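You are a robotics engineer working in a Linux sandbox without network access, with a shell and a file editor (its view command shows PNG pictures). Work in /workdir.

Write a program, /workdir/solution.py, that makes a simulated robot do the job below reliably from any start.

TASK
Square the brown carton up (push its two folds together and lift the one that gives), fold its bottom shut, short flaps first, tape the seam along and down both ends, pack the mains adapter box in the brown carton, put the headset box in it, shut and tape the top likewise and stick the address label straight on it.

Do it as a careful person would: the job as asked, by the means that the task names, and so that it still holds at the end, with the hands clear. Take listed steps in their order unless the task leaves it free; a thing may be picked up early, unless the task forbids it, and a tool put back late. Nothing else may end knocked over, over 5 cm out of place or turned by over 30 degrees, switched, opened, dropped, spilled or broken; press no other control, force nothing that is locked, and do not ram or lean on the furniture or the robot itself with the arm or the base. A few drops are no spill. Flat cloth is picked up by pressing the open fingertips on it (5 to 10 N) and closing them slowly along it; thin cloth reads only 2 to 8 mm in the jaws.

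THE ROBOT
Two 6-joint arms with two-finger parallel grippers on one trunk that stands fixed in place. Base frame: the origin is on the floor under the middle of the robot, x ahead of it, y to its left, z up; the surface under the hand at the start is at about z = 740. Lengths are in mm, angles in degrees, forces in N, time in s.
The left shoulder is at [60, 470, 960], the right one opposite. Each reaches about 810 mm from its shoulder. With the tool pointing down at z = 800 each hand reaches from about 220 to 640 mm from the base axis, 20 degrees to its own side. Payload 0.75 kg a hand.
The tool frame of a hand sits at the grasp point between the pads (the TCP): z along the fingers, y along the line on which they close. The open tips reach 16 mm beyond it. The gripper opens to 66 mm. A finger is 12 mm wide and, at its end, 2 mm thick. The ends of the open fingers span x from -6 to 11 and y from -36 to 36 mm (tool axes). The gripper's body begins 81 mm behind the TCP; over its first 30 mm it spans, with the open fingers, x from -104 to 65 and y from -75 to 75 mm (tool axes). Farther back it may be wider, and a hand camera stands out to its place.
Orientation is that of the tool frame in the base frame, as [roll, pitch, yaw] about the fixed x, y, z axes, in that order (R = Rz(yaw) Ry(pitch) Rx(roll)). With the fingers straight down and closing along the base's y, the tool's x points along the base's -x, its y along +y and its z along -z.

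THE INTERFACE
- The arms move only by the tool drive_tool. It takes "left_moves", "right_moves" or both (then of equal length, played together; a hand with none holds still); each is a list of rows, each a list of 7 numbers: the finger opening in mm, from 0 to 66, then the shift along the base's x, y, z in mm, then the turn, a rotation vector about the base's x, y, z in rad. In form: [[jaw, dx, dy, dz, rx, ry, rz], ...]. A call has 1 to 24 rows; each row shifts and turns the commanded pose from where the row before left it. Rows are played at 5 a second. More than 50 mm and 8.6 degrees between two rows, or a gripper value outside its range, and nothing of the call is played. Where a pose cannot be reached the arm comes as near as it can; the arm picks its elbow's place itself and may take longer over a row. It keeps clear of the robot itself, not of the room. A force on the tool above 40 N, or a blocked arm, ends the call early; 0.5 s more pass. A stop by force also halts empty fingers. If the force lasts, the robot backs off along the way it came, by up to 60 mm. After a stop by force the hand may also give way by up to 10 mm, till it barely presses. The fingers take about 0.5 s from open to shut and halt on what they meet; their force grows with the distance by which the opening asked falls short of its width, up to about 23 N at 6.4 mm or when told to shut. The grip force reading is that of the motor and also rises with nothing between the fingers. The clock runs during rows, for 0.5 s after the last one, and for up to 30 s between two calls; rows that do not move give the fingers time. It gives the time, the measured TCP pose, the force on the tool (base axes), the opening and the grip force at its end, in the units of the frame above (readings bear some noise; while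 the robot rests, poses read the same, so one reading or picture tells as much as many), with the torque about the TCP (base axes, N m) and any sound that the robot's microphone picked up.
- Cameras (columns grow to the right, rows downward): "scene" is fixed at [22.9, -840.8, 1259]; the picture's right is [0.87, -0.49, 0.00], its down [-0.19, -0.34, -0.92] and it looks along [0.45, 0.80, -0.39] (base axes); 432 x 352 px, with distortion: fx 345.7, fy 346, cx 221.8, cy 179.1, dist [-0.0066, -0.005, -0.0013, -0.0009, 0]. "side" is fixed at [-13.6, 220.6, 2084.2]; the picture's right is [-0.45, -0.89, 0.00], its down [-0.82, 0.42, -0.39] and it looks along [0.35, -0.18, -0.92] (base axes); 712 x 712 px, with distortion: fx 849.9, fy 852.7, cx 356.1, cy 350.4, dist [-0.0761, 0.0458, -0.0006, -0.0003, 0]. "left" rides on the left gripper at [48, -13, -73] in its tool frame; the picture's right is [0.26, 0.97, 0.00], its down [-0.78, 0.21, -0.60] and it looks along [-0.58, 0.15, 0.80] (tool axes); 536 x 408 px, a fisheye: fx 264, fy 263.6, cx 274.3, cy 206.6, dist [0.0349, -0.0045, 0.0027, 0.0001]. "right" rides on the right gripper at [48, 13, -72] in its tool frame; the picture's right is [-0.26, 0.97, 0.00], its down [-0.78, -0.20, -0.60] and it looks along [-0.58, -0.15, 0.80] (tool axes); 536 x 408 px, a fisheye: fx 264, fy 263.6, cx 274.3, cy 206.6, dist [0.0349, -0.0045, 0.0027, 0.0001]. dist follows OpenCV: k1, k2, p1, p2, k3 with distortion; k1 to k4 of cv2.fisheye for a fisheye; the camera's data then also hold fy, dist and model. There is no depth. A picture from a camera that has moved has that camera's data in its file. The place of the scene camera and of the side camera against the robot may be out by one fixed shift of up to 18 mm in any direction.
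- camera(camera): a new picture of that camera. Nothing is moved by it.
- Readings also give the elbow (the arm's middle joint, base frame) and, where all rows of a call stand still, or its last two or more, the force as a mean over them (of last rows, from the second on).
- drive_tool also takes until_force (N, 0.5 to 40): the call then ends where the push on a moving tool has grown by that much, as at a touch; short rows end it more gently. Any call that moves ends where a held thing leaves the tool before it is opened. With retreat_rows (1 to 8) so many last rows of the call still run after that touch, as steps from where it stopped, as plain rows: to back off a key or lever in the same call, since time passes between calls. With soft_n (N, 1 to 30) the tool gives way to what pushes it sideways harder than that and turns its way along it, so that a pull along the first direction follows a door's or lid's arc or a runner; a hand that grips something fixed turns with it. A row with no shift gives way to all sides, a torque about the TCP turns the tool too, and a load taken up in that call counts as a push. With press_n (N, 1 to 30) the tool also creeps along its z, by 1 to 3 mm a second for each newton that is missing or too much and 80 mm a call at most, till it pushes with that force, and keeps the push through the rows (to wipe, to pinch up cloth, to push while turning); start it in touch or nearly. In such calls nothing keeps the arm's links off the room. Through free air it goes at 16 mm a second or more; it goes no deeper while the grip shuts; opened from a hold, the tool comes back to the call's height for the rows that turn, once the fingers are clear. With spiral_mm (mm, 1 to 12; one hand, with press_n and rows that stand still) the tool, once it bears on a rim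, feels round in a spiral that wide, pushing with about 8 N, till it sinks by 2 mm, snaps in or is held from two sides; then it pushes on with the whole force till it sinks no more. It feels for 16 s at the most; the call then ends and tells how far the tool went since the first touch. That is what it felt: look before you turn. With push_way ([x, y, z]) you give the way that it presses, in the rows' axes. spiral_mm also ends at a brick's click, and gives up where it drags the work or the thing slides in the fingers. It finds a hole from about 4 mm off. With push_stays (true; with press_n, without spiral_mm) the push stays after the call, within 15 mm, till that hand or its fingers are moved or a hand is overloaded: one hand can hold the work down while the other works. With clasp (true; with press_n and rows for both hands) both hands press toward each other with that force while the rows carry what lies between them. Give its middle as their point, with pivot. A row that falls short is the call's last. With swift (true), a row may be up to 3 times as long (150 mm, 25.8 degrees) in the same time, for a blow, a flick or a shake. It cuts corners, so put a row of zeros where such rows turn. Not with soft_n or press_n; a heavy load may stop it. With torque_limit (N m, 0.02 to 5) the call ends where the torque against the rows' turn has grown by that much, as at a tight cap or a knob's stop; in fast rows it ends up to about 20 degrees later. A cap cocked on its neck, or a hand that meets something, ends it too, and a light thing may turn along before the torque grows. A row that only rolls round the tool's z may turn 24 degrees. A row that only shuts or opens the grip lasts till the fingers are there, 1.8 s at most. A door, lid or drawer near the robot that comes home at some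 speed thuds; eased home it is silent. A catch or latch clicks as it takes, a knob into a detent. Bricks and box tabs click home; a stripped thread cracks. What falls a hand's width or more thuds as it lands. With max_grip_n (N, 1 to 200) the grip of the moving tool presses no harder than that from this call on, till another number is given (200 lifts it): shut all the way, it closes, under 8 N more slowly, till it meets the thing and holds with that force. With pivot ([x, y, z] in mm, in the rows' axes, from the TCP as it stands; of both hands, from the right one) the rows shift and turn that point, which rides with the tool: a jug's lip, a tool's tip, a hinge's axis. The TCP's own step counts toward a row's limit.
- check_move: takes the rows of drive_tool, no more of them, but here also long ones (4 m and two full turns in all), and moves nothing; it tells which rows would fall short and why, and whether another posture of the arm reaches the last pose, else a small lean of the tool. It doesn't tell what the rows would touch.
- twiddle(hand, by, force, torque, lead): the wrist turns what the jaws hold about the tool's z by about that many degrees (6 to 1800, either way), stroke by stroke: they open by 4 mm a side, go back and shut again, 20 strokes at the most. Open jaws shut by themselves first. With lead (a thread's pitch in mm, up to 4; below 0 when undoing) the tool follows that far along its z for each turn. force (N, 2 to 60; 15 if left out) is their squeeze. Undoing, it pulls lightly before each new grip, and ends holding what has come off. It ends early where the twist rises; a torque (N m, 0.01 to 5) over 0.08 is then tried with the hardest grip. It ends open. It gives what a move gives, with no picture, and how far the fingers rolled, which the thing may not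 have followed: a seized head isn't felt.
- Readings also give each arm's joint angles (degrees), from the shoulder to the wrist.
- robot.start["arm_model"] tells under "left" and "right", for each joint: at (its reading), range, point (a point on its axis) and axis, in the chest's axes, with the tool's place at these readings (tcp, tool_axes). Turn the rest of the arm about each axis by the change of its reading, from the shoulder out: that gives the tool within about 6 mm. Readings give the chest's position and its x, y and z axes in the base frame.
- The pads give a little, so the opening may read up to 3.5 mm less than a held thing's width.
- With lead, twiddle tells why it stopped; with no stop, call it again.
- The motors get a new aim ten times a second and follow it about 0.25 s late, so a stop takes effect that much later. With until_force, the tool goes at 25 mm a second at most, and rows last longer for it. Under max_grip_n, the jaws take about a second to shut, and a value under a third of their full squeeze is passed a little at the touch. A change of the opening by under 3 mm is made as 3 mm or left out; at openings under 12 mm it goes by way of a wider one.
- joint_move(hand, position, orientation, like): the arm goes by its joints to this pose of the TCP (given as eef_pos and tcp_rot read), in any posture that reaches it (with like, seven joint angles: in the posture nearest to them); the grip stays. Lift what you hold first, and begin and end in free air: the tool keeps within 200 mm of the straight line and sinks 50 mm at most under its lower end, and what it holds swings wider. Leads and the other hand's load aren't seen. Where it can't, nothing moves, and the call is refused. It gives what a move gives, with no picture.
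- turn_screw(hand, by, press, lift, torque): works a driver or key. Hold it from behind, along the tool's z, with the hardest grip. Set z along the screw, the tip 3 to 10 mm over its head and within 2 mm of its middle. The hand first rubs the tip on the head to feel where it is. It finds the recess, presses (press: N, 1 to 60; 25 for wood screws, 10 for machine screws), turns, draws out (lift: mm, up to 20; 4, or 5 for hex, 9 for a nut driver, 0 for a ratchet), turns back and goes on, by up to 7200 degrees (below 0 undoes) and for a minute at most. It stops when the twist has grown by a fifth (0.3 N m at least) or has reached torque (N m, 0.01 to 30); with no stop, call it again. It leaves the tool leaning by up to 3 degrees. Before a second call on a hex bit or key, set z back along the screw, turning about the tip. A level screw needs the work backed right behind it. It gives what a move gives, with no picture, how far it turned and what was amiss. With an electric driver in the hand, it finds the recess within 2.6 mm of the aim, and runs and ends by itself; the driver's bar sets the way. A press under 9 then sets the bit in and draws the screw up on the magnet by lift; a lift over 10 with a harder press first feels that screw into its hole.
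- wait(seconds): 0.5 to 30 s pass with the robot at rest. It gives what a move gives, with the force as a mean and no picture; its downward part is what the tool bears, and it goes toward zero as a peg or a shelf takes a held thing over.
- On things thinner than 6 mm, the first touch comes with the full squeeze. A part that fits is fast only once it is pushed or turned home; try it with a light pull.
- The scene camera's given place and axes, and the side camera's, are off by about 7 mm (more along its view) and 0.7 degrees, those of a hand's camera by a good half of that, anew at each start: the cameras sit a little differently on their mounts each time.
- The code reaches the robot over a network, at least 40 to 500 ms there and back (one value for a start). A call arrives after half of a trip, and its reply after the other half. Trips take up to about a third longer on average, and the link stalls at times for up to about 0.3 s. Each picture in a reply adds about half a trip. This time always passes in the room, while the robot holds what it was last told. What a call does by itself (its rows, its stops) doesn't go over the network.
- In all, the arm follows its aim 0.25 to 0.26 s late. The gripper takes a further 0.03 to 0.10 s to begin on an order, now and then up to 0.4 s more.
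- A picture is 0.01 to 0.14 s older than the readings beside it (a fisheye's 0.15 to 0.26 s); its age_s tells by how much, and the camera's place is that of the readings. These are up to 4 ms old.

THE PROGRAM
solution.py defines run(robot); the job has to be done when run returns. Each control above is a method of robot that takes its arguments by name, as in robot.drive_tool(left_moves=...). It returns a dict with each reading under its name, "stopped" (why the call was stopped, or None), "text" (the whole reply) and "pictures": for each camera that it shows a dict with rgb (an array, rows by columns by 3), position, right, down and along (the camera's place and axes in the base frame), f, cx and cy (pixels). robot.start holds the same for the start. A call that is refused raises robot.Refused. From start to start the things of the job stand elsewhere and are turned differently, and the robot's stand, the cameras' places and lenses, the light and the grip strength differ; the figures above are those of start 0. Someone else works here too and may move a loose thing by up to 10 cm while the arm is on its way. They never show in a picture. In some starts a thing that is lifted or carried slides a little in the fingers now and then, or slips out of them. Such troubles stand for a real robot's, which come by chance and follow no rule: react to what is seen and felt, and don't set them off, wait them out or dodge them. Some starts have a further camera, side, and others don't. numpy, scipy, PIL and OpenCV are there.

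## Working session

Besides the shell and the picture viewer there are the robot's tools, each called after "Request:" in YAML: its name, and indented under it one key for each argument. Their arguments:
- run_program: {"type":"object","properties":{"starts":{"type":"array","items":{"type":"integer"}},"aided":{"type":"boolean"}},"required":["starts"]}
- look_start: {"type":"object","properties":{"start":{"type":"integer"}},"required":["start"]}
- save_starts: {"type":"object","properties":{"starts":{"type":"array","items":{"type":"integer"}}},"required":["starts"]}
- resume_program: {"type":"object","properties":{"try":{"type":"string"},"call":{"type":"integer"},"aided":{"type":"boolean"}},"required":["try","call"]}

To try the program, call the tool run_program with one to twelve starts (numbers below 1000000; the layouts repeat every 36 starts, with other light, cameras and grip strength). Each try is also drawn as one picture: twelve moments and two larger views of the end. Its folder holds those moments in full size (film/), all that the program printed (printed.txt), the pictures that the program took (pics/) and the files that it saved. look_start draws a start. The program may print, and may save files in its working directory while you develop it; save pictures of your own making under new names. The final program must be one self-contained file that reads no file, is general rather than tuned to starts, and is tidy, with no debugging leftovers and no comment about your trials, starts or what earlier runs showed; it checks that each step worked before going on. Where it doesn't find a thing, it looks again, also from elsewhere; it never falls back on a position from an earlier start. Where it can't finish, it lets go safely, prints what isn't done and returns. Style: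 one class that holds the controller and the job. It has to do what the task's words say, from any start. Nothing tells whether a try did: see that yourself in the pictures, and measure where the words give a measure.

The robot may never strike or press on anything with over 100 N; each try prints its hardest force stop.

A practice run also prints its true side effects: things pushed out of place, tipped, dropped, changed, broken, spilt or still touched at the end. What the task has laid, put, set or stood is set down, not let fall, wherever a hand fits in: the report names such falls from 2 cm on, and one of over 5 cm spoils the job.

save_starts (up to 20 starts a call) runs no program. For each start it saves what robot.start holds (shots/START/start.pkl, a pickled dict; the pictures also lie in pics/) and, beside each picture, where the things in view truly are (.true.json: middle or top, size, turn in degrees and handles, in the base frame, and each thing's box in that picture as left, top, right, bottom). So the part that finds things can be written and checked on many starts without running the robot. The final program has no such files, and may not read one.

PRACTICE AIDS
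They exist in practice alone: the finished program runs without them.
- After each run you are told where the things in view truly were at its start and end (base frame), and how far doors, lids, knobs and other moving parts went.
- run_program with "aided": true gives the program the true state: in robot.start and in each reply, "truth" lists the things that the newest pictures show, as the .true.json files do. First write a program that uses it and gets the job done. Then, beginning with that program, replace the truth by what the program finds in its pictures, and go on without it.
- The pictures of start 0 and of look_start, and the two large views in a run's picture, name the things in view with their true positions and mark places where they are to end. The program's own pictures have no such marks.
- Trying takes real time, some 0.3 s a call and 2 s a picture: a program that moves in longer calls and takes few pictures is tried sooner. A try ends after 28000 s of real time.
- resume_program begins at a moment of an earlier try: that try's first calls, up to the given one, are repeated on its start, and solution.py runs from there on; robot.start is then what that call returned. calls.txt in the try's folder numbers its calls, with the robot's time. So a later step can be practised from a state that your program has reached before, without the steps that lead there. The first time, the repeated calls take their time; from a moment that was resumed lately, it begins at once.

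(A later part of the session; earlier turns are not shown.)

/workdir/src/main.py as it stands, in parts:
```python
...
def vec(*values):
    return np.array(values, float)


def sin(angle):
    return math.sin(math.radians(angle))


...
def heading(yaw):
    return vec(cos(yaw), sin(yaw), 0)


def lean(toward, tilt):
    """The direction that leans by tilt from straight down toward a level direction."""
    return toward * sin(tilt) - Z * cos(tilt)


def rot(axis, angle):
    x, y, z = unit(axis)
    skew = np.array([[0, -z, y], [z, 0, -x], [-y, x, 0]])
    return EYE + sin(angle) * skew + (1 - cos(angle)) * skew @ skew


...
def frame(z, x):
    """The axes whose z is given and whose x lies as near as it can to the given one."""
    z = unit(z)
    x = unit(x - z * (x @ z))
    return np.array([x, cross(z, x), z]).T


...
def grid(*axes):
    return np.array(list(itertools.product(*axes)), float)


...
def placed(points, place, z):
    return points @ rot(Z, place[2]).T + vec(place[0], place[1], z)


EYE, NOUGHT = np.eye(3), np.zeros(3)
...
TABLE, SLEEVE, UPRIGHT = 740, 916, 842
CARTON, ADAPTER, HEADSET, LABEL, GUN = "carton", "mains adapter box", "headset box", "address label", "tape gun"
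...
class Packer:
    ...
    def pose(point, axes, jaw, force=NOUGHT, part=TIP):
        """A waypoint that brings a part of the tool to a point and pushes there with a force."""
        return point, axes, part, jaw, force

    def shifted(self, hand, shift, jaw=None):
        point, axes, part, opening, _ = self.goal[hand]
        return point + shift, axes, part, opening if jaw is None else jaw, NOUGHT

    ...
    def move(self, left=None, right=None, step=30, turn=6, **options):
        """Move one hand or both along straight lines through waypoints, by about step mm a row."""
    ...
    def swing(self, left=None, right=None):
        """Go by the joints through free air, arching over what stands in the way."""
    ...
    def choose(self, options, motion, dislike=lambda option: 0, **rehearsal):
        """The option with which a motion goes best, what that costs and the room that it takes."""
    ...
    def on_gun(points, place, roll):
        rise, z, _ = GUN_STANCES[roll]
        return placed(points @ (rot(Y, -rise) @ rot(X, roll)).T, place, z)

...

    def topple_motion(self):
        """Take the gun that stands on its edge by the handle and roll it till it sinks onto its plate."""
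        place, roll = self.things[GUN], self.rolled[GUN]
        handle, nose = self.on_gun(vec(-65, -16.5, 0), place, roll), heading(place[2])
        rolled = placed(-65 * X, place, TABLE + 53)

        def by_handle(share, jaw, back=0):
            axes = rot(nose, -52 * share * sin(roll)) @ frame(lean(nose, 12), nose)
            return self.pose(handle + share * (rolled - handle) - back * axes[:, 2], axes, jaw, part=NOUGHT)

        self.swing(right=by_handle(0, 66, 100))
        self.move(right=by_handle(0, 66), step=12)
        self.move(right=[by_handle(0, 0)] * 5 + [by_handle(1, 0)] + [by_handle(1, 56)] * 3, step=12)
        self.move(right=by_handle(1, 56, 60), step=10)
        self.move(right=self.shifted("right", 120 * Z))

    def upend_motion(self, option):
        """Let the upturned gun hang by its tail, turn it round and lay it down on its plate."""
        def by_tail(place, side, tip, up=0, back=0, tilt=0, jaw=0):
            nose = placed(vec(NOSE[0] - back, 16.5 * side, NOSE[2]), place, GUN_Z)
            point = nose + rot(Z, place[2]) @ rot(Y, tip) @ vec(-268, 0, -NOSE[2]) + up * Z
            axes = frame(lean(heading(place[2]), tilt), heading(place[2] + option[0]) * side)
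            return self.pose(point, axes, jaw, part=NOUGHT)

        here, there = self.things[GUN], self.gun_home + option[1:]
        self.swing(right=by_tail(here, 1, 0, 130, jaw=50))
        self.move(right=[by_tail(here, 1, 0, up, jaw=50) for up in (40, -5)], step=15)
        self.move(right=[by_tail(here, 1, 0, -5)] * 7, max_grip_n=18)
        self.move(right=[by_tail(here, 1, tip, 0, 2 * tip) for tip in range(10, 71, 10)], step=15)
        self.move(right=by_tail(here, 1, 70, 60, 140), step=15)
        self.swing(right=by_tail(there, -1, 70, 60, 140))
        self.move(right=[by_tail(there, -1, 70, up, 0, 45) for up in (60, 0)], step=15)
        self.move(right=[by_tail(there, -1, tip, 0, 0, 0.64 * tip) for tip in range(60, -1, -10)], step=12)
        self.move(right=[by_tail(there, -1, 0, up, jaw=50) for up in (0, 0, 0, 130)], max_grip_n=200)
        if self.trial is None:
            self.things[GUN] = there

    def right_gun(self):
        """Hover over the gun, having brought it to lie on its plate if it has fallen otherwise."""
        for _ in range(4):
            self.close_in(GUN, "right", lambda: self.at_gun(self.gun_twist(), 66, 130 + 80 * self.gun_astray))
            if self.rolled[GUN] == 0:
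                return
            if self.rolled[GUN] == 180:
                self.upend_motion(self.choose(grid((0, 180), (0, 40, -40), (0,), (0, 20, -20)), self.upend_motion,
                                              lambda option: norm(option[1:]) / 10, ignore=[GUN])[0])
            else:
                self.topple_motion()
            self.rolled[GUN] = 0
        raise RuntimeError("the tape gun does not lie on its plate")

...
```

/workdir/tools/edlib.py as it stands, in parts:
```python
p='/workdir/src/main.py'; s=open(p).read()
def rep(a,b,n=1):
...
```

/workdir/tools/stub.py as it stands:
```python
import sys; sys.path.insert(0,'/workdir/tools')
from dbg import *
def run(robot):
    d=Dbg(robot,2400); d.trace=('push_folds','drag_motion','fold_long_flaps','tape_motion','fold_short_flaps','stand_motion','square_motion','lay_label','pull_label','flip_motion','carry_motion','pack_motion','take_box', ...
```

```bash
cd /workdir && python3 - <<'E'
import sys; sys.path.insert(0,'tools')
s=open('src/main.py').read()
old=s[s.index("    def topple_motion(self):"):s.index("    def upend_motion")]
new='''    def topple_motion(self, option):
        """Take the gun that stands on its edge by the handle and roll it till it sinks onto its plate."""
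        place, roll = self.things[GUN], self.rolled[GUN]
        handle, nose = self.on_gun(vec(-65, -16.5, 0), place, roll), heading(place[2])
        rolled = placed(-65 * X, place, TABLE + 53)

        def by_handle(share, jaw, back=0):
            axes = rot(nose, -52 * share * sin(roll)) @ frame(lean(nose, option[0]), nose * option[1])
            return self.pose(handle + share * (rolled - handle) - back * axes[:, 2], axes, jaw, part=NOUGHT)

        self.swing(right=by_handle(0, 66, 80))
        self.move(right=by_handle(0, 66), step=12)
        self.move(right=[by_handle(0, 0)] * 5 + [by_handle(1, 0)] + [by_handle(1, 56)] * 3, step=12)
        self.move(right=by_handle(1, 56, 60), step=10)
        self.move(right=self.shifted("right", 100 * Z))

'''
s=s.replace(old,new)
s=s.replace('''            else:
                self.topple_motion()
''','''            else:
                self.topple_motion(self.choose(grid(range(-12, 49, 12), (1, -1)), self.topple_motion,
                                               lambda option: abs(option[0] - 12) / 10, ignore=[GUN])[0])
''')
open('src/main.py','w').write(s)
E
sed -n 374,433p src/main.py; sed -n 285,332p src/main.py
```

```text
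    # ---------------------------------------------------------------- planning

    def hand_points(self, hand, q, jaw, load=()):
        position, axes = self.tool(hand, q)
        finger = FINGER + Y * jaw / 2
        points = [BODY, finger, finger * vec(1, -1, 1), *load]
        if hand == "right" and self.grip is not None:
            points.append((GUN_BODY - self.grip[0]) @ self.grip[1])
        return position + np.vstack(points) @ axes.T

    def clearances(self, points, with_carton=False):
        """How far a cloud of points keeps from each thing, the robot's stand and the leaflet."""
        solids = {name: (place, SOLIDS.get(name) or [(0, 0, *self.size(name)[:2] / 2, 0, self.size(name)[2])])
                  for name, place in self.things.items()}
        solids["stand"] = vec(0, 0, 0), [(0, 0, 182, 700, 0, 88), (60, 470, 0, 0, 130, 260), (60, -470, 0, 0, 130, 260)]
        if with_carton and self.carton is not None:
            corners = (np.vstack([part for _, part in self.carton_shape(self.carton)]) - self.at(0, 0, 0))
            halves = np.abs(corners @ self.along).max(), np.abs(corners @ self.across).max()
            solids[CARTON] = self.carton, [(0, 0, *halves, 0, corners[:, 2].max() + self.at(0, 0, 0)[2] - TABLE)]
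        room = {}
        for name, (place, parts) in solids.items():
            local = (points - vec(place[0], place[1], TABLE)) @ rot(Z, place[2])
            room[name] = math.inf
            for u, v, half_u, half_v, radius, height in parts:
                out = np.abs(local[:, :2] - (u, v)) - (half_u, half_v)
                aside = np.hypot(*np.maximum(out, 0).T) + np.minimum(out.max(1), 0) - radius
                above = local[:, 2] - height
                apart = np.hypot(np.maximum(aside, 0), np.maximum(above, 0)) + np.minimum(np.maximum(aside, above), 0)
                room[name] = min(room[name], apart.min())
        if self.backdrop is not None:
            foot = np.interp(points[:, 1], YS, self.backdrop)
            room["leaflet"] = np.maximum(foot + 0.33 * (points[:, 2] - TABLE) - points[:, 0], points[:, 2] - 1010).min()
        return room

    def imagine(self, hand, waypoint, like):
        q, slack = self.solve(hand, *waypoint[:3], like)
        self.aim[hand], self.goal[hand] = q, waypoint
        strain = slack + max(0, 6 - self.margin(hand, q)) + 0.7 * max(0, 11 - abs(q[4]))
        self.expect(strain < self.trial["limit"] and (like is None or np.abs(q - like).max() < 120), "too awkward")
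        self.trial["strain"] = max(self.trial["strain"], strain)
        self.trial["points"].append(self.hand_points(hand, q, waypoint[3]))

    def rehearse(self, motion, limit=math.inf, ignore=(), with_carton=False, beside=None, parking=math.inf):
        """Go through a motion in thought: how awkward and cramped it is, and the room that it takes.
        It may be done beside the open carton at a place. A box in the way costs no more than parking it."""
        kept = dict(vars(self), aim=dict(self.aim), goal=dict(self.goal), held=dict(self.held))
        try:
            if beside is not None:
                self.assume(np.r_[beside, 90, -15, 0, -15, 0], UPRIGHT)
            self.trial = trial = {"strain": 0, "cost": 0, "limit": limit, "points": []}
            motion()
            points = np.vstack(trial["points"])
            return trial["strain"] + trial["cost"] + sum(
                min(max(0, 3 * (3 - room) if name == "stand" else ROOM - room), parking if name in BOXES else math.inf)
                for name, room in self.clearances(points, with_carton).items() if name not in ignore), points
        except RuntimeError:
            return math.inf, None
        finally:
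            vars(self).update(kept)

        self.jaw[hand] = jaw
        return [float(jaw), *shift.tolist(), *turn.tolist()]

    def move(self, left=None, right=None, step=30, turn=6, **options):
        """Move one hand or both along straight lines through waypoints, by about step mm a row."""
        routes = {hand: route if isinstance(route, list) else [route]
                  for hand, route in zip(HANDS, (left, right)) if route is not None}
        if self.trial is not None:
            for hand, route in routes.items():
                for waypoint in route:
                    self.imagine(hand, waypoint, self.aim[hand])
            return
        last = {hand: self.goal[hand] for hand in routes}
        paths = {hand: [(self.aim[hand],)] for hand in routes}
        for goals in zip(*routes.values()):
            legs = {hand: (last[hand], goal, rotvec(goal[1] @ last[hand][1].T)) for hand, goal in zip(routes, goals)}
            count = math.ceil(max(max(norm(b[0] - b[1] @ b[2] - a[0] + a[1] @ a[2]) / step, norm(b[4] - a[4]) / 2.5,
                                      math.degrees(norm(spin)) / turn, 1) for a, b, spin in legs.values()) - 1e-6)
            for hand, (a, b, spin) in legs.items():
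                for t in np.arange(1, count + 1) / count:
                    point, part, force = (a[i] + t * (b[i] - a[i]) for i in (0, 2, 4))
                    axes = rot(spin, t * math.degrees(norm(spin))) @ a[1]
                    before = paths[hand][-1][0]
                    q = self.solve(hand, point, axes, part, before)[0]
                    self.expect(np.abs(q - before).max() < 60 or abs(q[4]) < 12, f"the {hand} wrist would whirl")
                    paths[hand].append((q, b[3], np.r_[force, cross(axes @ part, force) / 1000]))
                last[hand] = b
        self.goal.update(last)
        self.play(self.smoothed(paths), **options)

    @staticmethod
    def smoothed(paths):
        """The paths without their first points, and with further points where a joint has far to go."""
        finer = {hand: [] for hand in paths}
        for legs in zip(*(zip(path, path[1:]) for path in paths.values())):
            count = int(max(np.abs(b[0] - a[0]).max() for a, b in legs) // 25) + 1
            for hand, (a, b) in zip(paths, legs):
                finer[hand] += [(a[0] + (b[0] - a[0]) * (i + 1) / count, *b[1:]) for i in range(count)]
        return finer

    def both(self, waypoint, stages, **options):
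        """Move both hands through waypoint(hand, *stage) for each stage."""
        self.move(*([waypoint(hand, *stage) for stage in stages] for hand in HANDS), **options)

    def ease(self, *hands):
        """Aim pressing hands at where they have come to, so that they push with their force and no more."""
        self.move(**{hand: (self.goal[hand][0] - self.lag(hand), *self.goal[hand][1:]) for hand in hands})
```

Request:
run_program:
  starts: [0,3,17,24]
  aided: true

```text
start 0: the program ran to its end; ended at 202 s after 108 calls; force stops 0; side effects: none; picture: runs/102_start0/film.png
truly, at the start (base frame, mm): brown carton middle [471.0, -62.0, 742.0], turned -88.0 degrees; mains adapter box middle [308.0, 115.0, 758.0], turned 91.0 degrees; brown carton inside top [427.0, -63.0, 818.0], turned -88.0 degrees; headset box middle [404.0, 240.0, 756.0], turned 153.0 degrees; address label middle [583.0, 140.0, 815.0], turned -76.0 degrees; brown carton front bottom flap middle [383.0, -65.0, 742.0], turned to 0.0 degrees (shut 90.0, open 0.0); brown carton left bottom flap middle [385.0, -30.0, 748.0], turned to 0.0 degrees (shut 90.0, open 0.0); brown carton back bottom flap middle [389.0, -215.0, 751.0], turned to 0.0 degrees (shut 90.0, open 0.0); brown carton right bottom flap middle [394.0, -250.0, 744.0], turned to -0.0 degrees (shut 90.0, open 0.0); brown carton left wall middle [470.0, -27.0, 748.0], turned to 2.0 degrees (shut 90.0, open 0.0); brown carton back wall middle [478.0, -211.0, 751.0], turned to 178.0 degrees (shut 90.0, open 0.0); brown carton right wall middle [479.0, -247.0, 744.0], turned to 2.0 degrees (shut 90.0, open 0.0); brown carton left top flap middle [555.0, -23.0, 748.0], turned to 0.0 degrees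 (shut 90.0, open 0.0); brown carton front top flap middle [560.0, -58.0, 742.0], turned to 0.0 degrees (shut 90.0, open 0.0); label feeder middle [608.0, 146.0, 777.0], turned -76.0 degrees; brown carton back top flap middle [566.0, -208.0, 751.0], turned to 0.0 degrees (shut 90.0, open 0.0)
truly, at the end (base frame, mm): brown carton middle [471.0, -62.0, 742.0], turned -88.0 degrees; mains adapter box middle [308.0, 115.0, 758.0], turned 91.0 degrees; brown carton inside top [427.0, -63.0, 818.0], turned -88.0 degrees; headset box middle [404.0, 240.0, 756.0], turned 153.0 degrees; address label middle [583.0, 140.0, 815.0], turned -76.0 degrees; blue tape gun middle [434.0, -452.0, 769.0], turned 16.0 degrees; brown carton left wall middle [470.0, -27.0, 748.0], turned to 2.0 degrees (shut 90.0, open 0.0); label feeder middle [608.0, 146.0, 777.0], turned -76.0 degrees; brown carton left top flap middle [555.0, -23.0, 748.0], turned to 0.0 degrees (shut 90.0, open 0.0); brown carton left bottom flap middle [385.0, -30.0, 748.0], turned to 0.0 degrees (shut 90.0, open 0.0); brown carton front top flap middle [560.0, -58.0, 742.0], turned to 0.0 degrees (shut 90.0, open 0.0); brown carton front bottom flap middle [383.0, -65.0, 742.0], turned to 0.0 degrees (shut 90.0, open 0.0); brown carton right bottom flap middle [394.0, -250.0, 744.0], turned to -0.0 degrees (shut 90.0, open 0.0); brown carton right wall middle [479.0, -247.0, 744.0], turned to 2.0 degrees (shut 90.0, open 0.0); brown carton back bottom flap middle [389.0, -215.0, 751.0], turned to 0.0 degrees (shut 90.0, open 0.0); brown carton back wall middle [478.0, -211.0, 751.0], turned to 178.0 degrees (shut 90.0, open 0.0)
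truly, parts that move: brown carton front bottom flap turns from 90 (shut) to 0 (open) degrees: 0 at the start, 0 to 0 on the way, 0 at the end; brown carton left bottom flap turns from 90 (shut) to 0 (open) degrees: 0 at the start, 0 to 0 on the way, 0 at the end; brown carton back bottom flap turns from 90 (shut) to 0 (open) degrees: 0 at the start, 0 to 0 on the way, 0 at the end; brown carton right bottom flap turns from 90 (shut) to 0 (open) degrees: -0 at the start, -0 to -0 on the way, -0 at the end; brown carton left wall turns from 90 (shut) to 0 (open) degrees: 2 at the start, 2 to 2 on the way, 2 at the end; brown carton back wall turns from 90 (shut) to 0 (open) degrees: 178 at the start, 178 to 178 on the way, 178 at the end; brown carton right wall turns from 90 (shut) to 0 (open) degrees: 2 at the start, 2 to 2 on the way, 2 at the end; brown carton left top flap turns from 90 (shut) to 0 (open) degrees: 0 at the start, 0 to 0 on the way, 0 at the end

start 3: the program ran to its end; ended at 210 s after 106 calls; force stops 0; side effects: none; picture: runs/102_start3/film.png
truly, at the start (base frame, mm): brown carton middle [470.0, -78.0, 742.0], turned -99.0 degrees; mains adapter box middle [380.0, 133.0, 758.0], turned 77.0 degrees; brown carton inside top [426.0, -71.0, 818.0], turned -99.0 degrees; headset box middle [471.0, 111.0, 756.0], turned -105.0 degrees; address label middle [622.0, 145.0, 815.0], turned -128.0 degrees; brown carton back bottom flap middle [360.0, -213.0, 751.0], turned to 0.0 degrees (shut 90.0, open 0.0); brown carton back wall middle [448.0, -226.0, 751.0], turned to 178.0 degrees (shut 90.0, open 0.0); brown carton right bottom flap middle [358.0, -248.0, 744.0], turned to -0.0 degrees (shut 90.0, open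 0.0); brown carton front bottom flap middle [382.0, -65.0, 742.0], turned to 0.0 degrees (shut 90.0, open 0.0); brown carton left bottom flap middle [391.0, -31.0, 748.0], turned to 0.0 degrees (shut 90.0, open 0.0); brown carton back top flap middle [535.0, -240.0, 751.0], turned to 0.0 degrees (shut 90.0, open 0.0); brown carton left wall middle [475.0, -43.0, 748.0], turned to 2.0 degrees (shut 90.0, open 0.0); brown carton front top flap middle [558.0, -91.0, 742.0], turned to 0.0 degrees (shut 90.0, open 0.0); brown carton left top flap middle [559.0, -56.0, 748.0], turned to 0.0 degrees (shut 90.0, open 0.0); label feeder middle [642.0, 129.0, 777.0], turned -128.0 degrees; blue tape gun middle [590.0, -476.0, 769.0], turned -6.0 degrees
truly, at the end (base frame, mm): brown carton middle [471.0, -57.0, 746.0], turned -106.0 degrees; mains adapter box middle [380.0, 133.0, 758.0], turned 77.0 degrees; brown carton inside top [427.0, -48.0, 822.0], turned -106.0 degrees; headset box middle [471.0, 111.0, 756.0], turned -105.0 degrees; address label middle [622.0, 145.0, 815.0], turned -128.0 degrees; blue tape gun middle [504.0, -367.0, 773.0], turned 50.0 degrees; brown carton left wall middle [480.0, -24.0, 753.0], turned to 2.0 degrees (shut 90.0, open 0.0); brown carton left bottom flap middle [399.0, 0.0, 753.0], turned to 0.4 degrees (shut 90.0, open 0.0); brown carton front bottom flap middle [385.0, -33.0, 746.0], turned to -0.0 degrees (shut 90.0, open 0.0); brown carton left top flap middle [562.0, -47.0, 754.0], turned to -0.5 degrees (shut 90.0, open 0.0); label feeder middle [642.0, 129.0, 777.0], turned -128.0 degrees; brown carton front top flap middle [556.0, -82.0, 746.0], turned to 0.8 degrees (shut 90.0, open 0.0); brown carton back top flap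 middle [515.0, -226.0, 749.0], turned to 0.5 degrees (shut 90.0, open 0.0); brown carton back wall middle [430.0, -202.0, 749.0], turned to 178.0 degrees (shut 90.0, open 0.0); brown carton right bottom flap middle [338.0, -212.0, 742.0], turned to 0.1 degrees (shut 90.0, open 0.0); brown carton back bottom flap middle [344.0, -177.0, 749.0], turned to 0.3 degrees (shut 90.0, open 0.0)
truly, parts that move: brown carton back bottom flap turns from 90 (shut) to 0 (open) degrees: 0 at the start, 0 to 0.3 on the way, 0.3 at the end; brown carton back wall turns from 90 (shut) to 0 (open) degrees: 178 at the start, 178 to 178 on the way, 178 at the end; brown carton right bottom flap turns from 90 (shut) to 0 (open) degrees: -0 at the start, -0 to 0.1 on the way, 0.1 at the end; brown carton front bottom flap turns from 90 (shut) to 0 (open) degrees: 0 at the start, 0 to 0 on the way, -0 at the end; brown carton left bottom flap turns from 90 (shut) to 0 (open) degrees: 0 at the start, 0 to 0.4 on the way, 0.4 at the end; brown carton back top flap turns from 90 (shut) to 0 (open) degrees: 0 at the start, 0 to 0.5 on the way, 0.5 at the end; brown carton left wall turns from 90 (shut) to 0 (open) degrees: 2 at the start, 2 to 2 on the way, 2 at the end; brown carton front top flap turns from 90 (shut) to 0 (open) degrees: 0 at the start, 0 to 0.8 on the way, 0.8 at the end

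start 17: the program ran to its end; ended at 200 s after 100 calls; force stops 0; side effects: none; picture: runs/102_start17/film.png
truly, at the start (base frame, mm): brown carton middle [366.0, 0.0, 742.0], turned -90.0 degrees; mains adapter box middle [370.0, 208.0, 758.0], turned -178.0 degrees; brown carton inside top [321.0, 0.0, 818.0], turned -90.0 degrees; headset box middle [370.0, 327.0, 756.0], turned 116.0 degrees; address label middle [481.0, 255.0, 815.0], turned -90.0 degrees; brown carton front bottom flap middle [277.0, 0.0, 742.0], turned to 0.0 degrees (shut 90.0, open 0.0); brown carton left bottom flap middle [281.0, 35.0, 748.0], turned to 0.0 degrees (shut 90.0, open 0.0); brown carton left wall middle [366.0, 35.0, 748.0], turned to 2.0 degrees (shut 90.0, open 0.0); brown carton back bottom flap middle [277.0, -150.0, 751.0], turned to 0.0 degrees (shut 90.0, open 0.0); brown carton back wall middle [366.0, -150.0, 751.0], turned to 178.0 degrees (shut 90.0, open 0.0); brown carton left top flap middle [451.0, 35.0, 748.0], turned to 0.0 degrees (shut 90.0, open 0.0); brown carton front top flap middle [455.0, 0.0, 742.0], turned to 0.0 degrees (shut 90.0, open 0.0); brown carton back top flap middle [455.0, -150.0, 751.0], turned to 0.0 degrees (shut 90.0, open 0.0); label feeder middle [507.0, 255.0, 777.0], turned -90.0 degrees; blue tape gun middle [400.0, -411.0, 769.0], turned 10.0 degrees
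truly, at the end (base frame, mm): brown carton middle [366.0, 0.0, 742.0], turned -90.0 degrees; mains adapter box middle [370.0, 208.0, 758.0], turned -178.0 degrees; brown carton inside top [321.0, 0.0, 818.0], turned -90.0 degrees; headset box middle [370.0, 327.0, 756.0], turned 116.0 degrees; address label middle [481.0, 255.0, 815.0], turned -90.0 degrees; blue tape gun middle [303.0, -444.0, 769.0], turned 49.0 degrees; brown carton left wall middle [366.0, 35.0, 748.0], turned to 2.0 degrees (shut 90.0, open 0.0); brown carton left bottom flap middle [281.0, 35.0, 748.0], turned to 0.0 degrees (shut 90.0, open 0.0); brown carton left top flap middle [451.0, 35.0, 748.0], turned to 0.0 degrees (shut 90.0, open 0.0); scrap tray middle [316.0, -695.0, 755.0], turned -90.0 degrees; label feeder middle [507.0, 255.0, 777.0], turned -90.0 degrees; burnt heater middle [456.0, -669.0, 783.0], turned -90.0 degrees; brown carton front bottom flap middle [277.0, 0.0, 742.0], turned to 0.0 degrees (shut 90.0, open 0.0); brown carton front top flap middle [455.0, 0.0, 742.0], turned to 0.0 degrees (shut 90.0, open 0.0); new heater middle [456.0, -721.0, 783.0], turned -90.0 degrees; heater stand middle [456.0, -695.0, 748.0], turned -90.0 degrees
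truly, parts that move: brown carton front bottom flap turns from 90 (shut) to 0 (open) degrees: 0 at the start, 0 to 0 on the way, 0 at the end; brown carton left bottom flap turns from 90 (shut) to 0 (open) degrees: 0 at the start, 0 to 0 on the way, 0 at the end; brown carton left wall turns from 90 (shut) to 0 (open) degrees: 2 at the start, 2 to 2 on the way, 2 at the end; brown carton back bottom flap turns from 90 (shut) to 0 (open) degrees: 0 at the start, 0 to 0 on the way, 0 at the end; brown carton back wall turns from 90 (shut) to 0 (open) degrees: 178 at the start, 178 to 178 on the way, 178 at the end; brown carton left top flap turns from 90 (shut) to 0 (open) degrees: 0 at the start, 0 to 0 on the way, 0 at the end; brown carton front top flap turns from 90 (shut) to 0 (open) degrees: 0 at the start, 0 to 0 on the way, 0 at the end; brown carton back top flap turns from 90 (shut) to 0 (open) degrees: 0 at the start, 0 to 0 on the way, 0 at the end

start 24: the program ran to its end; ended at 124 s after 74 calls; force stops 0; side effects: none; picture: runs/102_start24/film.png
truly, at the start (base frame, mm): brown carton middle [366.0, -50.0, 742.0], turned -90.0 degrees; mains adapter box middle [244.0, 263.0, 758.0], turned -97.0 degrees; brown carton inside top [321.0, -50.0, 818.0], turned -90.0 degrees; headset box middle [380.0, 165.0, 756.0], turned -121.0 degrees; address label middle [481.0, 205.0, 815.0], turned -90.0 degrees; label feeder middle [507.0, 205.0, 777.0], turned -90.0 degrees; brown carton left wall middle [366.0, -15.0, 748.0], turned to 2.0 degrees (shut 90.0, open 0.0); brown carton left bottom flap middle [281.0, -15.0, 748.0], turned to 0.0 degrees (shut 90.0, open 0.0); brown carton front bottom flap middle [277.0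, -50.0, 742.0], turned to 0.0 degrees (shut 90.0, open 0.0); brown carton left top flap middle [451.0, -15.0, 748.0], turned to 0.0 degrees (shut 90.0, open 0.0); brown carton front top flap middle [455.0, -50.0, 742.0], turned to 0.0 degrees (shut 90.0, open 0.0); brown carton back wall middle [366.0, -200.0, 751.0], turned to 178.0 degrees (shut 90.0, open 0.0); brown carton back bottom flap middle [277.0, -200.0, 751.0], turned to 0.0 degrees (shut 90.0, open 0.0); brown carton back top flap middle [455.0, -200.0, 751.0], turned to 0.0 degrees (shut 90.0, open 0.0)
truly, at the end (base frame, mm): brown carton middle [366.0, -50.0, 742.0], turned -90.0 degrees; mains adapter box middle [244.0, 263.0, 758.0], turned -97.0 degrees; brown carton inside top [321.0, -50.0, 818.0], turned -90.0 degrees; headset box middle [380.0, 165.0, 756.0], turned -121.0 degrees; address label middle [481.0, 205.0, 815.0], turned -90.0 degrees; blue tape gun middle [453.0, -458.0, 827.0], turned -8.0 degrees; brown carton right top flap middle [451.0, -235.0, 744.0], turned to -0.0 degrees (shut 90.0, open 0.0); brown carton right wall middle [366.0, -235.0, 744.0], turned to 2.0 degrees (shut 90.0, open 0.0); brown carton left wall middle [366.0, -15.0, 748.0], turned to 2.0 degrees (shut 90.0, open 0.0); burnt heater middle [456.0, -719.0, 783.0], turned -90.0 degrees; brown carton back top flap middle [455.0, -200.0, 751.0], turned to 0.0 degrees (shut 90.0, open 0.0); brown carton back wall middle [366.0, -200.0, 751.0], turned to 178.0 degrees (shut 90.0, open 0.0); brown carton left bottom flap middle [281.0, -15.0, 748.0], turned to 0.0 degrees (shut 90.0, open 0.0); brown carton right bottom flap middle [281.0, -235.0, 744.0], turned to -0.0 degrees (shut 90.0, open 0.0); brown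 carton left top flap middle [451.0, -15.0, 748.0], turned to 0.0 degrees (shut 90.0, open 0.0); brown carton front bottom flap middle [277.0, -50.0, 742.0], turned to 0.0 degrees (shut 90.0, open 0.0)
truly, parts that move: brown carton left wall turns from 90 (shut) to 0 (open) degrees: 2 at the start, 2 to 2 on the way, 2 at the end; brown carton left bottom flap turns from 90 (shut) to 0 (open) degrees: 0 at the start, 0 to 0 on the way, 0 at the end; brown carton front bottom flap turns from 90 (shut) to 0 (open) degrees: 0 at the start, 0 to 0 on the way, 0 at the end; brown carton left top flap turns from 90 (shut) to 0 (open) degrees: 0 at the start, 0 to 0 on the way, 0 at the end; brown carton front top flap turns from 90 (shut) to 0 (open) degrees: 0 at the start, 0 to 0 on the way, 0 at the end; brown carton back wall turns from 90 (shut) to 0 (open) degrees: 178 at the start, 178 to 178 on the way, 178 at the end; brown carton back bottom flap turns from 90 (shut) to 0 (open) degrees: 0 at the start, 0 to 0 on the way, 0 at the end; brown carton back top flap turns from 90 (shut) to 0 (open) degrees: 0 at the start, 0 to 0 on the way, 0 at the end
back RuntimeError('the right wrist would whirl')
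```

```bash
cd /workdir && grep "STATE\|edge\|FAIL" runs/102_start*/log.txt | cut -c1-260; tail -25 runs/102_start24/log.txt | cut -c1-200; sed -n 185,262p src/main.py
```

```text
runs/102_start0/log.txt:  56 edge -88 [5. 0.]
runs/102_start0/log.txt:  89 STATE dropped rolled 0 {'centre': [469.0, -500.0, 789.0], 'yaw': -2.0, 'tilt': 90, 't': 88.7}
runs/102_start0/log.txt: 138 STATE righted rolled 0 {'centre': [474.0, -514.0, 769.0], 'yaw': -30.0, 'tilt': 0, 't': 137.6}
runs/102_start0/log.txt: 158 edge 88 [10.  0.]
runs/102_start0/log.txt: 191 STATE dropped rolled 0 {'centre': [434.0, -452.0, 769.0], 'yaw': 16.0, 'tilt': 0, 't': 190.6}
runs/102_start0/log.txt: 202 STATE righted rolled 0 {'centre': [434.0, -452.0, 769.0], 'yaw': 16.0, 'tilt': 0, 't': 201.5}
runs/102_start17/log.txt:  64 edge -88 [10.  0.]
runs/102_start17/log.txt: 105 STATE dropped rolled 0 {'centre': [358.0, -500.0, 769.0], 'yaw': -33.0, 'tilt': 0, 't': 105.2}
runs/102_start17/log.txt: 127 STATE righted rolled 0 {'centre': [358.0, -500.0, 769.0], 'yaw': -33.0, 'tilt': 0, 't': 127.4}
runs/102_start17/log.txt: 151 edge 88 [10. 20.]
runs/102_start17/log.txt: 185 STATE dropped rolled 0 {'centre': [303.0, -444.0, 769.0], 'yaw': 49.0, 'tilt': 0, 't': 184.6}
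runs/102_start17/log.txt: 198 STATE righted rolled 0 {'centre': [303.0, -444.0, 769.0], 'yaw': 49.0, 'tilt': 0, 't': 198.0}
runs/102_start24/log.txt:  56 edge -88 [  5. -20.]
runs/102_start24/log.txt:  95 STATE dropped rolled 0 {'centre': [453.0, -458.0, 827.0], 'yaw': -8.0, 'tilt': 90, 't': 95.1}
runs/102_start24/log.txt: 123 FAIL back RuntimeError('the right wrist would whirl') [('right_gun', 1193), ('topple_motion', 1158), ('move', 309), ('expect', 372)]
runs/102_start24/log.txt: 123 STATE fail rolled 270 {'centre': [453.0, -458.0, 827.0], 'yaw': -8.0, 'tilt': 90, 't': 123.1}
runs/102_start3/log.txt:  63 edge -88 [5. 0.]
runs/102_start3/log.txt:  86 STATE dropped rolled 0 {'centre': [504.0, -455.0, 789.0], 'yaw': -7.0, 'tilt': 90, 't': 86.2}
runs/102_start3/log.txt: 128 STATE righted rolled 0 {'centre': [506.0, -479.0, 769.0], 'yaw': -39.0, 'tilt': 0, 't': 127.7}
runs/102_start3/log.txt: 151 edge 88 [10.  0.]
runs/102_start3/log.txt: 185 STATE dropped rolled 0 {'centre': [504.0, -367.0, 773.0], 'yaw': 50.0, 'tilt': 5, 't': 184.7}
runs/102_start3/log.txt: 208 STATE righted rolled 0 {'centre': [504.0, -367.0, 773.0], 'yaw': 50.0, 'tilt': 5, 't': 207.6}
  28 calib {'left': array([ 0.5,  0.1, -0.1, -2.2,  0.2,  1.6]), 'right': array([ 1.8,  0.1,  0.1, -4.1, -1.8, -5.5])} gauge [ 1.2 -2.2] 0.5
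  28 find mains adapter box [241.5 264.6 -93.5] err [-1.5  1.8  3. ] (35, 1.0)
  28 find headset box [381.4 167.3  59.3] err [ 1.6  1.4 -0.1] (79, 0.43)
  28 find address label [479.4 205.9   0.6] err [-1.  -0.8  0.1] (37, 0.13)
  28 find tape gun [ 405.9 -461.1   10.8] err [ 1.  -1.2  0.4] (252, 0.95)
  39 find tape gun [ 406.  -460.9   10.2] err [ 1.1 -1.  -0.3] (84, 0.93)
  56 grip [-42.5 -16.5  -3.5] beta 54.6 y [0.0, -1.0, 0.0] (68, 0.73)
  56 edge -88 [  5. -20.]
  95 STATE dropped rolled 0 {'centre': [453.0, -458.0, 827.0], 'yaw': -8.0, 'tilt': 90, 't': 95.1}
 103 find tape gun None err None (5, 0.09)
 111 find tape gun [ 456.1 -456.4   -6.7] err [-1.8  0.1  0.8] (11, 0.27)
 120 find tape gun [ 457.5 -455.8   -6.2] err [-0.4  0.6  1.3] (13, 0.23)
 121   L1156 r tip[327  49 213] lag[ 1  0 -2] F[1 6 2] g65.8 
 123   L1157 r tip[330  64 133] lag[ 0  1 -1] F[0 2 4] g65.8 
 123 FAIL back RuntimeError('the right wrist would whirl') [('right_gun', 1193), ('topple_motion', 1158), ('move', 309), ('expect', 372)]
 123 STATE fail rolled 270 {'centre': [453.0, -458.0, 827.0], 'yaw': -8.0, 'tilt': 90, 't': 123.1}
        return min((read - LOWEST).min(), (HIGHEST - read).min())

    def solve(self, hand, point, axes, part, like=None):
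        """Joint angles that bring a part of the tool to a point, and by how much the tool had to lean for it."""
        side, outward, lever = SIDE[hand], point - SHOULDER[hand], part + TOOL * Z
        for slack in range(26):
            leant = rot(cross(axes @ lever, outward), slack) @ axes if slack else axes
            wrist = outward - leant @ lever
            far = norm(wrist)
            if not 100 < far < REACH:
                continue
            turn, rise = np.degrees([math.atan2(wrist[1], wrist[0]), math.acos(wrist[2] / far)])
            upper = math.degrees(math.acos((UPPER_ARM ** 2 + far ** 2 - FOREARM ** 2) / (2 * UPPER_ARM * far)))
            lower = math.degrees(math.acos((FOREARM ** 2 + far ** 2 - UPPER_ARM ** 2) / (2 * FOREARM * far)))
            m = (rot(Z, turn) @ rot(Y, rise + lower)).T @ leant
            postures = [np.r_[side * turn, rise - upper - 11.31, upper + lower + 11.31, np.degrees(
                [side * math.atan2(s * m[1, 2], s * m[0, 2]), s * math.acos(max(-1, min(1, m[2, 2]))),
                 side * math.atan2(s * m[2, 1], -s * m[2, 0])])] for s in ((1,) if like is None else (1, -1))]
            q = postures[0] if like is None else min(postures, key=lambda p: np.abs(p - like).sum())
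            if self.margin(hand, q) > 1:
                return q, slack
        raise RuntimeError(f"the {hand} arm cannot reach {point.round()}")

    def command(self, hand, q, push):
        """The pose to command so that the soft joints come to q against weight, friction and a push."""
        position, axes, joints, points = self.links(hand, q)

        def torques(point, force):
            return (np.cross(point - points, force) * joints).sum(1) / 1000

        weight = sum(torques(point, -10 * mass * Z) * (np.arange(6) <= last) for mass, point, last in
                     ((1.0, points[2], 1), (0.6, points[3], 2), (0.9, points[3] + 80 * axes[:, 2], 5)))
        bend = COMPLIANCE * (torques(position, push[:3]) + joints @ push[3:])
        friction = vec(0.32, 0.2, 0.28, 0.15, 0.15, 0.33) + abs(weight) * vec(0, 0.058, 0.055, 0, 0, 0)
        sag = -weight * vec(0, 0.13, 0.12, 0.6, 0.6, 0)
        if hand == "right" and self.grip is not None:
            load = COMPLIANCE * torques(position + axes @ vec(52, 0, 45), GUN_WEIGHT * Z)
            sag, friction = sag + load, friction + 0.15 * abs(load)
        change = q - self.aim[hand] + 0.3 * (bend - COMPLIANCE * (
            torques(position, self.push[hand][:3]) + joints @ self.push[hand][3:]))
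        self.drift[hand] = np.clip(self.drift[hand] + change / 0.1, -1, 1)
        self.aim[hand], self.push[hand] = q, push
        return self.tool(hand, q - self.offset[hand] + bend + sag + friction * self.drift[hand])

    # ---------------------------------------------------------------- moving

    @staticmethod
    def pose(point, axes, jaw, force=NOUGHT, part=TIP):
        """A waypoint that brings a part of the tool to a point and pushes there with a force."""
        return point, axes, part, jaw, force

    def shifted(self, hand, shift, jaw=None):
        point, axes, part, opening, _ = self.goal[hand]
        return point + shift, axes, part, opening if jaw is None else jaw, NOUGHT

    def lag(self, hand):
        """The way from where the hand's working part is to where it is aimed."""
        if self.trial is not None:
            return NOUGHT
        position, axes = self.tool(hand, self.joints(hand))
        return self.goal[hand][0] - position - axes @ self.goal[hand][2]

    def note(self, reply):
        self.reading = reply
        self.heard += reply.get("heard") or ""

    def resync(self, hand):
        self.aim[hand], self.push[hand], self.drift[hand] = self.joints(hand), np.zeros(6), np.zeros(6)
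        self.sent[hand] = self.tool(hand, self.aim[hand] - self.offset[hand])
        self.goal[hand] = self.pose(*self.tool(hand), self.jaw[hand], part=NOUGHT)

    def anchor(self, hand, waypoint):
        """Go to a pose in free air by an absolute move, from which later rows are counted."""
        q = self.solve(hand, *waypoint[:3], self.aim[hand])[0]
        position, axes = self.sent[hand] = self.command(hand, q, np.zeros(6))
        self.goal[hand], read = waypoint, q - self.offset[hand]
        self.note(self.robot.joint_move(
            hand=hand, position=position.tolist(), like=np.insert(read, 2, 0).tolist(),
```

```bash
cd /workdir && python3 - <<'E'
s=open('src/main.py').read()
old='''        self.move(right=[by_handle(0, 0)] * 5 + [by_handle(1, 0)] + [by_handle(1, 56)] * 3, step=12)
'''
new='''        self.move(right=[by_handle(0, 0)] * 5 + [by_handle(share, 0) for share in np.linspace(0.1, 1, 10)], step=12)
        self.move(right=[by_handle(1, 56)] * 3)
'''
assert old in s
s=s.replace(old,new)
open('src/main.py','w').write(s)
E
awk 'length>120' src/main.py; cp solution.py tools/gun_harness.py; cp tools/stub.py solution.py; timeout 200 python3 tools/mock.py 2>&1 | tail -5
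```

```text
6 41s bo340,-95,-48 pa340,-40,-82 !11 op-120,0,0,0 !26{tape: 0} to370,-95,-48 st340,-30 !13{tape: 9} P360,300,-47 TAKEmP309,222,-129,0,0 P420,360,-25 TAKEhP339,109,15,0,0
7 15s bo363,-95,-48 !6 pa363,-40,-98 !6 op-80,-80,0,25 to363,-95,-48 st363,-60 !9 P300,240,-91 TAKEmP332,82,-77,0,0
8 12s bo340,-95,-48 pa340,-70,-82 op0,0,0,0 !9{tape: 13} to370,-95,-48 st355,-60 P260,300,-69 TAKEmP255,135,-74,0,0
9 16s bo405,-70,-48 !11 pa405,-40,-98 !15 op-120,40,0,0 to405,-95,-48 st420,-30 !8 P340,260,-91 TAKEmP487,9,-5,0,24 P500,280,-3 TAKEhP435,109,4,0,0
10 16s bo361,-70,-44 pa361,-40,-90 !9 op-40,-40,0,0 to376,-95,-48 st376,-30 !5 P560,240,-69 TAKEmP349,14,39,0,0
```

Request:
run_program:
  starts: [255,259,261,267,271,272,274,275,277,285,286,287]
  aided: true

```text
start 255: the program ran to its end; ended at 817 s after 411 calls; force stops 0; side effects: none; picture: runs/103_start255/film.png
truly, at the start (base frame, mm): brown carton middle [470.0, -78.0, 742.0], turned -99.0 degrees; mains adapter box middle [380.0, 133.0, 758.0], turned 77.0 degrees; brown carton inside top [426.0, -71.0, 818.0], turned -99.0 degrees; headset box middle [471.0, 111.0, 756.0], turned -105.0 degrees; address label middle [622.0, 145.0, 815.0], turned -128.0 degrees; brown carton back bottom flap middle [360.0, -213.0, 751.0], turned to 0.0 degrees (shut 90.0, open 0.0); brown carton front bottom flap middle [382.0, -65.0, 742.0], turned to 0.0 degrees (shut 90.0, open 0.0); brown carton left bottom flap middle [391.0, -31.0, 748.0], turned to 0.0 degrees (shut 90.0, open 0.0); brown carton back wall middle [448.0, -226.0, 751.0], turned to 178.0 degrees (shut 90.0, open 0.0); brown carton left wall middle [475.0, -43.0, 748.0], turned to 2.0 degrees (shut 90.0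, open 0.0); brown carton back top flap middle [535.0, -240.0, 751.0], turned to 0.0 degrees (shut 90.0, open 0.0); brown carton front top flap middle [558.0, -91.0, 742.0], turned to 0.0 degrees (shut 90.0, open 0.0); brown carton left top flap middle [559.0, -56.0, 748.0], turned to 0.0 degrees (shut 90.0, open 0.0); label feeder middle [642.0, 129.0, 777.0], turned -128.0 degrees
truly, at the end (base frame, mm): brown carton middle [463.0, -46.0, 792.0], turned -40.0 degrees; mains adapter box middle [455.0, -132.0, 765.0], turned -40.0 degrees; brown carton inside top [414.0, -104.0, 748.0], turned -40.0 degrees; headset box middle [366.0, -61.0, 763.0], turned -41.0 degrees; address label middle [396.0, -129.0, 845.0], turned -130.0 degrees; brown carton back top flap middle [386.0, -132.0, 843.0], turned to 90.2 degrees (shut 90.0, open 0.0); brown carton back wall middle [361.0, -161.0, 792.0], turned to 88.5 degrees (shut 90.0, open 0.0); brown carton right top flap middle [469.0, -150.0, 839.0], turned to 89.9 degrees (shut 90.0, open 0.0); brown carton left top flap middle [355.0, -57.0, 839.0], turned to 89.9 degrees (shut 90.0, open 0.0); brown carton front top flap middle [438.0, -75.0, 843.0], turned to 90.2 degrees (shut 90.0, open 0.0); brown carton right wall middle [498.0, -175.0, 792.0], turned to 91.5 degrees (shut 90.0, open 0.0); brown carton back bottom flap middle [386.0, -132.0, 742.0], turned to 90.0 degrees (shut 90.0, open 0.0); brown carton left wall middle [326.0, -32.0, 792.0], turned to 91.5 degrees (shut 90.0, open 0.0); brown carton left bottom flap middle [355.0, -57.0, 745.0], turned to 89.7 degrees (shut 90.0, open 0.0); brown carton front bottom flap middle [438.0, -75.0, 742.0], turned to 90.0 degrees (shut 90.0, open 0.0)
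truly, parts that move: brown carton back bottom flap turns from 90 (shut) to 0 (open) degrees: 0 at the start, 0 to 90.3 on the way, 90 at the end; brown carton front bottom flap turns from 90 (shut) to 0 (open) degrees: 0 at the start, -12.1 to 90.3 on the way, 90 at the end; brown carton left bottom flap turns from 90 (shut) to 0 (open) degrees: 0 at the start, -0.1 to 105.3 on the way, 89.7 at the end; brown carton back wall turns from 90 (shut) to 0 (open) degrees: 178 at the start, 45 to 178 on the way, 88.5 at the end; brown carton left wall turns from 90 (shut) to 0 (open) degrees: 2 at the start, 2 to 135 on the way, 91.5 at the end; brown carton back top flap turns from 90 (shut) to 0 (open) degrees: 0 at the start, -15.4 to 90.3 on the way, 90.2 at the end; brown carton front top flap turns from 90 (shut) to 0 (open) degrees: 0 at the start, -8.6 to 90.3 on the way, 90.2 at the end; brown carton left top flap turns from 90 (shut) to 0 (open) degrees: 0 at the start, -0.4 to 111.8 on the way, 89.9 at the end
The job is done.

start 259: the program ran to its end; ended at 1030 s after 512 calls; force stops 0; side effects: none; picture: runs/103_start259/film.png
truly, at the start (base frame, mm): brown carton middle [414.0, -141.0, 742.0], turned -81.0 degrees; mains adapter box middle [332.0, 82.0, 758.0], turned -77.0 degrees; brown carton inside top [370.0, -148.0, 818.0], turned -81.0 degrees; headset box middle [430.0, 125.0, 756.0], turned 1.0 degrees; address label middle [555.0, 114.0, 815.0], turned -121.0 degrees; brown carton left bottom flap middle [325.0, -120.0, 748.0], turned to 0.0 degrees (shut 90.0, open 0.0); brown carton front bottom flap middle [326.0, -155.0, 742.0], turned to 0.0 degrees (shut 90.0, open 0.0); brown carton left wall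 middle [409.0, -107.0, 748.0], turned to 2.0 degrees (shut 90.0, open 0.0); brown carton back bottom flap middle [350.0, -303.0, 751.0], turned to 0.0 degrees (shut 90.0, open 0.0); brown carton back wall middle [438.0, -289.0, 751.0], turned to 178.0 degrees (shut 90.0, open 0.0); brown carton right bottom flap middle [359.0, -337.0, 744.0], turned to -0.0 degrees (shut 90.0, open 0.0); brown carton left top flap middle [492.0, -93.0, 748.0], turned to 0.0 degrees (shut 90.0, open 0.0); brown carton front top flap middle [502.0, -127.0, 742.0], turned to 0.0 degrees (shut 90.0, open 0.0); brown carton right wall middle [443.0, -324.0, 744.0], turned to 2.0 degrees (shut 90.0, open 0.0); brown carton back top flap middle [525.0, -275.0, 751.0], turned to 0.0 degrees (shut 90.0, open 0.0); brown carton right top flap middle [527.0, -311.0, 744.0], turned to -0.0 degrees (shut 90.0, open 0.0)
truly, at the end (base frame, mm): brown carton middle [424.0, -35.0, 792.0], turned -45.0 degrees; mains adapter box middle [402.0, -122.0, 765.0], turned -48.0 degrees; address label middle [339.0, -106.0, 845.0], turned -135.0 degrees; brown carton back top flap middle [339.0, -113.0, 843.0], turned to 90.2 degrees (shut 90.0, open 0.0); brown carton right top flap middle [421.0, -139.0, 839.0], turned to 89.9 degrees (shut 90.0, open 0.0); brown carton back wall middle [312.0, -140.0, 792.0], turned to 88.3 degrees (shut 90.0, open 0.0); brown carton right wall middle [447.0, -167.0, 792.0], turned to 91.7 degrees (shut 90.0, open 0.0); brown carton front top flap middle [397.0, -62.0, 843.0], turned to 90.2 degrees (shut 90.0, open 0.0); brown carton left top flap middle [315.0, -36.0, 839.0], turned to 89.9 degrees (shut 90.0, open 0.0); brown carton left wall middle [289.0, -9.0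, 792.0], turned to 91.7 degrees (shut 90.0, open 0.0); label feeder middle [577.0, 101.0, 777.0], turned -121.0 degrees
truly, parts that move: brown carton left bottom flap turns from 90 (shut) to 0 (open) degrees: 0 at the start, -0.6 to 101.1 on the way, 89.7 at the end; brown carton front bottom flap turns from 90 (shut) to 0 (open) degrees: 0 at the start, -13.9 to 90.3 on the way, 90 at the end; brown carton left wall turns from 90 (shut) to 0 (open) degrees: 2 at the start, 2 to 130.7 on the way, 91.7 at the end; brown carton back bottom flap turns from 90 (shut) to 0 (open) degrees: 0 at the start, 0 to 90.3 on the way, 90 at the end; brown carton back wall turns from 90 (shut) to 0 (open) degrees: 178 at the start, 49.3 to 178 on the way, 88.3 at the end; brown carton right bottom flap turns from 90 (shut) to 0 (open) degrees: -0 at the start, -0.1 to 104.9 on the way, 89.7 at the end; brown carton left top flap turns from 90 (shut) to 0 (open) degrees: 0 at the start, -0.6 to 105.8 on the way, 89.9 at the end; brown carton front top flap turns from 90 (shut) to 0 (open) degrees: 0 at the start, -10.5 to 90.3 on the way, 90.2 at the end
FAIL make room RuntimeError('a move was cut short (stopped in row 5 (left hand): the held thing left the tool; the commanded pose is no
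FAIL make room RuntimeError('the mains adapter box is not between the fingers')
FAIL shut and tape the top RuntimeError('a move was cut short (stopped in row 8 (right hand): the held thing left the tool; the commanded pose is n
The job is done.

start 261: the program ran to its end; ended at 977 s after 438 calls; force stops 0; side effects: none; picture: runs/103_start261/film.png
truly, at the start (base frame, mm): mains adapter box middle [487.0, 9.0, 758.0], turned 175.0 degrees; brown carton inside top [448.0, -201.0, 818.0], turned -80.0 degrees; headset box middle [435.0, 109.0, 756.0], turned -176.0 degrees; address label middle [578.0, 130.0, 815.0], turned -78.0 degrees; brown carton front bottom flap middle [404.0, -208.0, 742.0], turned to 0.0 degrees (shut 90.0, open 0.0); brown carton left bottom flap middle [402.0, -173.0, 748.0], turned to 0.0 degrees (shut 90.0, open 0.0); brown carton back bottom flap middle [429.0, -356.0, 751.0], turned to 0.0 degrees (shut 90.0, open 0.0); brown carton left wall middle [486.0, -159.0, 748.0], turned to 2.0 degrees (shut 90.0, open 0.0); brown carton right bottom flap middle [439.0, -390.0, 744.0], turned to -0.0 degrees (shut 90.0, open 0.0); brown carton back wall middle [517.0, -341.0, 751.0], turned to 178.0 degrees (shut 90.0, open 0.0); brown carton right wall middle [523.0, -376.0, 744.0], turned to 2.0 degrees (shut 90.0, open 0.0); brown carton left top flap middle [570.0, -145.0, 748.0], turned to 0.0 degrees (shut 90.0, open 0.0); brown carton front top flap middle [580.0, -179.0, 742.0], turned to 0.0 degrees (shut 90.0, open 0.0); label feeder middle [604.0, 135.0, 777.0], turned -78.0 degrees; brown carton back top flap middle [604.0, -327.0, 751.0], turned to 0.0 degrees (shut 90.0, open 0.0); brown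 carton right top flap middle [606.0, -362.0, 744.0], turned to -0.0 degrees (shut 90.0, open 0.0)
truly, at the end (base frame, mm): brown carton middle [461.0, -58.0, 792.0], turned -42.0 degrees; mains adapter box middle [445.0, -145.0, 765.0], turned 136.0 degrees; brown carton inside top [410.0, -115.0, 748.0], turned -42.0 degrees; headset box middle [366.0, -71.0, 763.0], turned 139.0 degrees; address label middle [395.0, -141.0, 845.0], turned -132.0 degrees; brown carton back top flap middle [380.0, -140.0, 843.0], turned to 90.2 degrees (shut 90.0, open 0.0); brown carton back wall middle [354.0, -168.0, 792.0], turned to 88.2 degrees (shut 90.0, open 0.0); brown carton right top flap middle [463.0, -162.0, 839.0], turned to 89.9 degrees (shut 90.0, open 0.0); brown carton left top flap middle [352.0, -64.0, 839.0], turned to 89.9 degrees (shut 90.0, open 0.0); brown carton front top flap middle [436.0, -86.0, 843.0], turned to 90.2 degrees (shut 90.0, open 0.0); brown carton right wall middle [490.0, -189.0, 792.0], turned to 91.8 degrees (shut 90.0, open 0.0); brown carton back bottom flap middle [380.0, -140.0, 742.0], turned to 90.0 degrees (shut 90.0, open 0.0); brown carton left wall middle [325.0, -38.0, 792.0], turned to 91.8 degrees (shut 90.0, open 0.0); brown carton left bottom flap middle [352.0, -64.0, 745.0], turned to 89.7 degrees (shut 90.0, open 0.0); brown carton front bottom flap middle [436.0, -86.0, 742.0], turned to 90.0 degrees (shut 90.0, open 0.0); label feeder middle [604.0, 135.0, 777.0], turned -78.0 degrees
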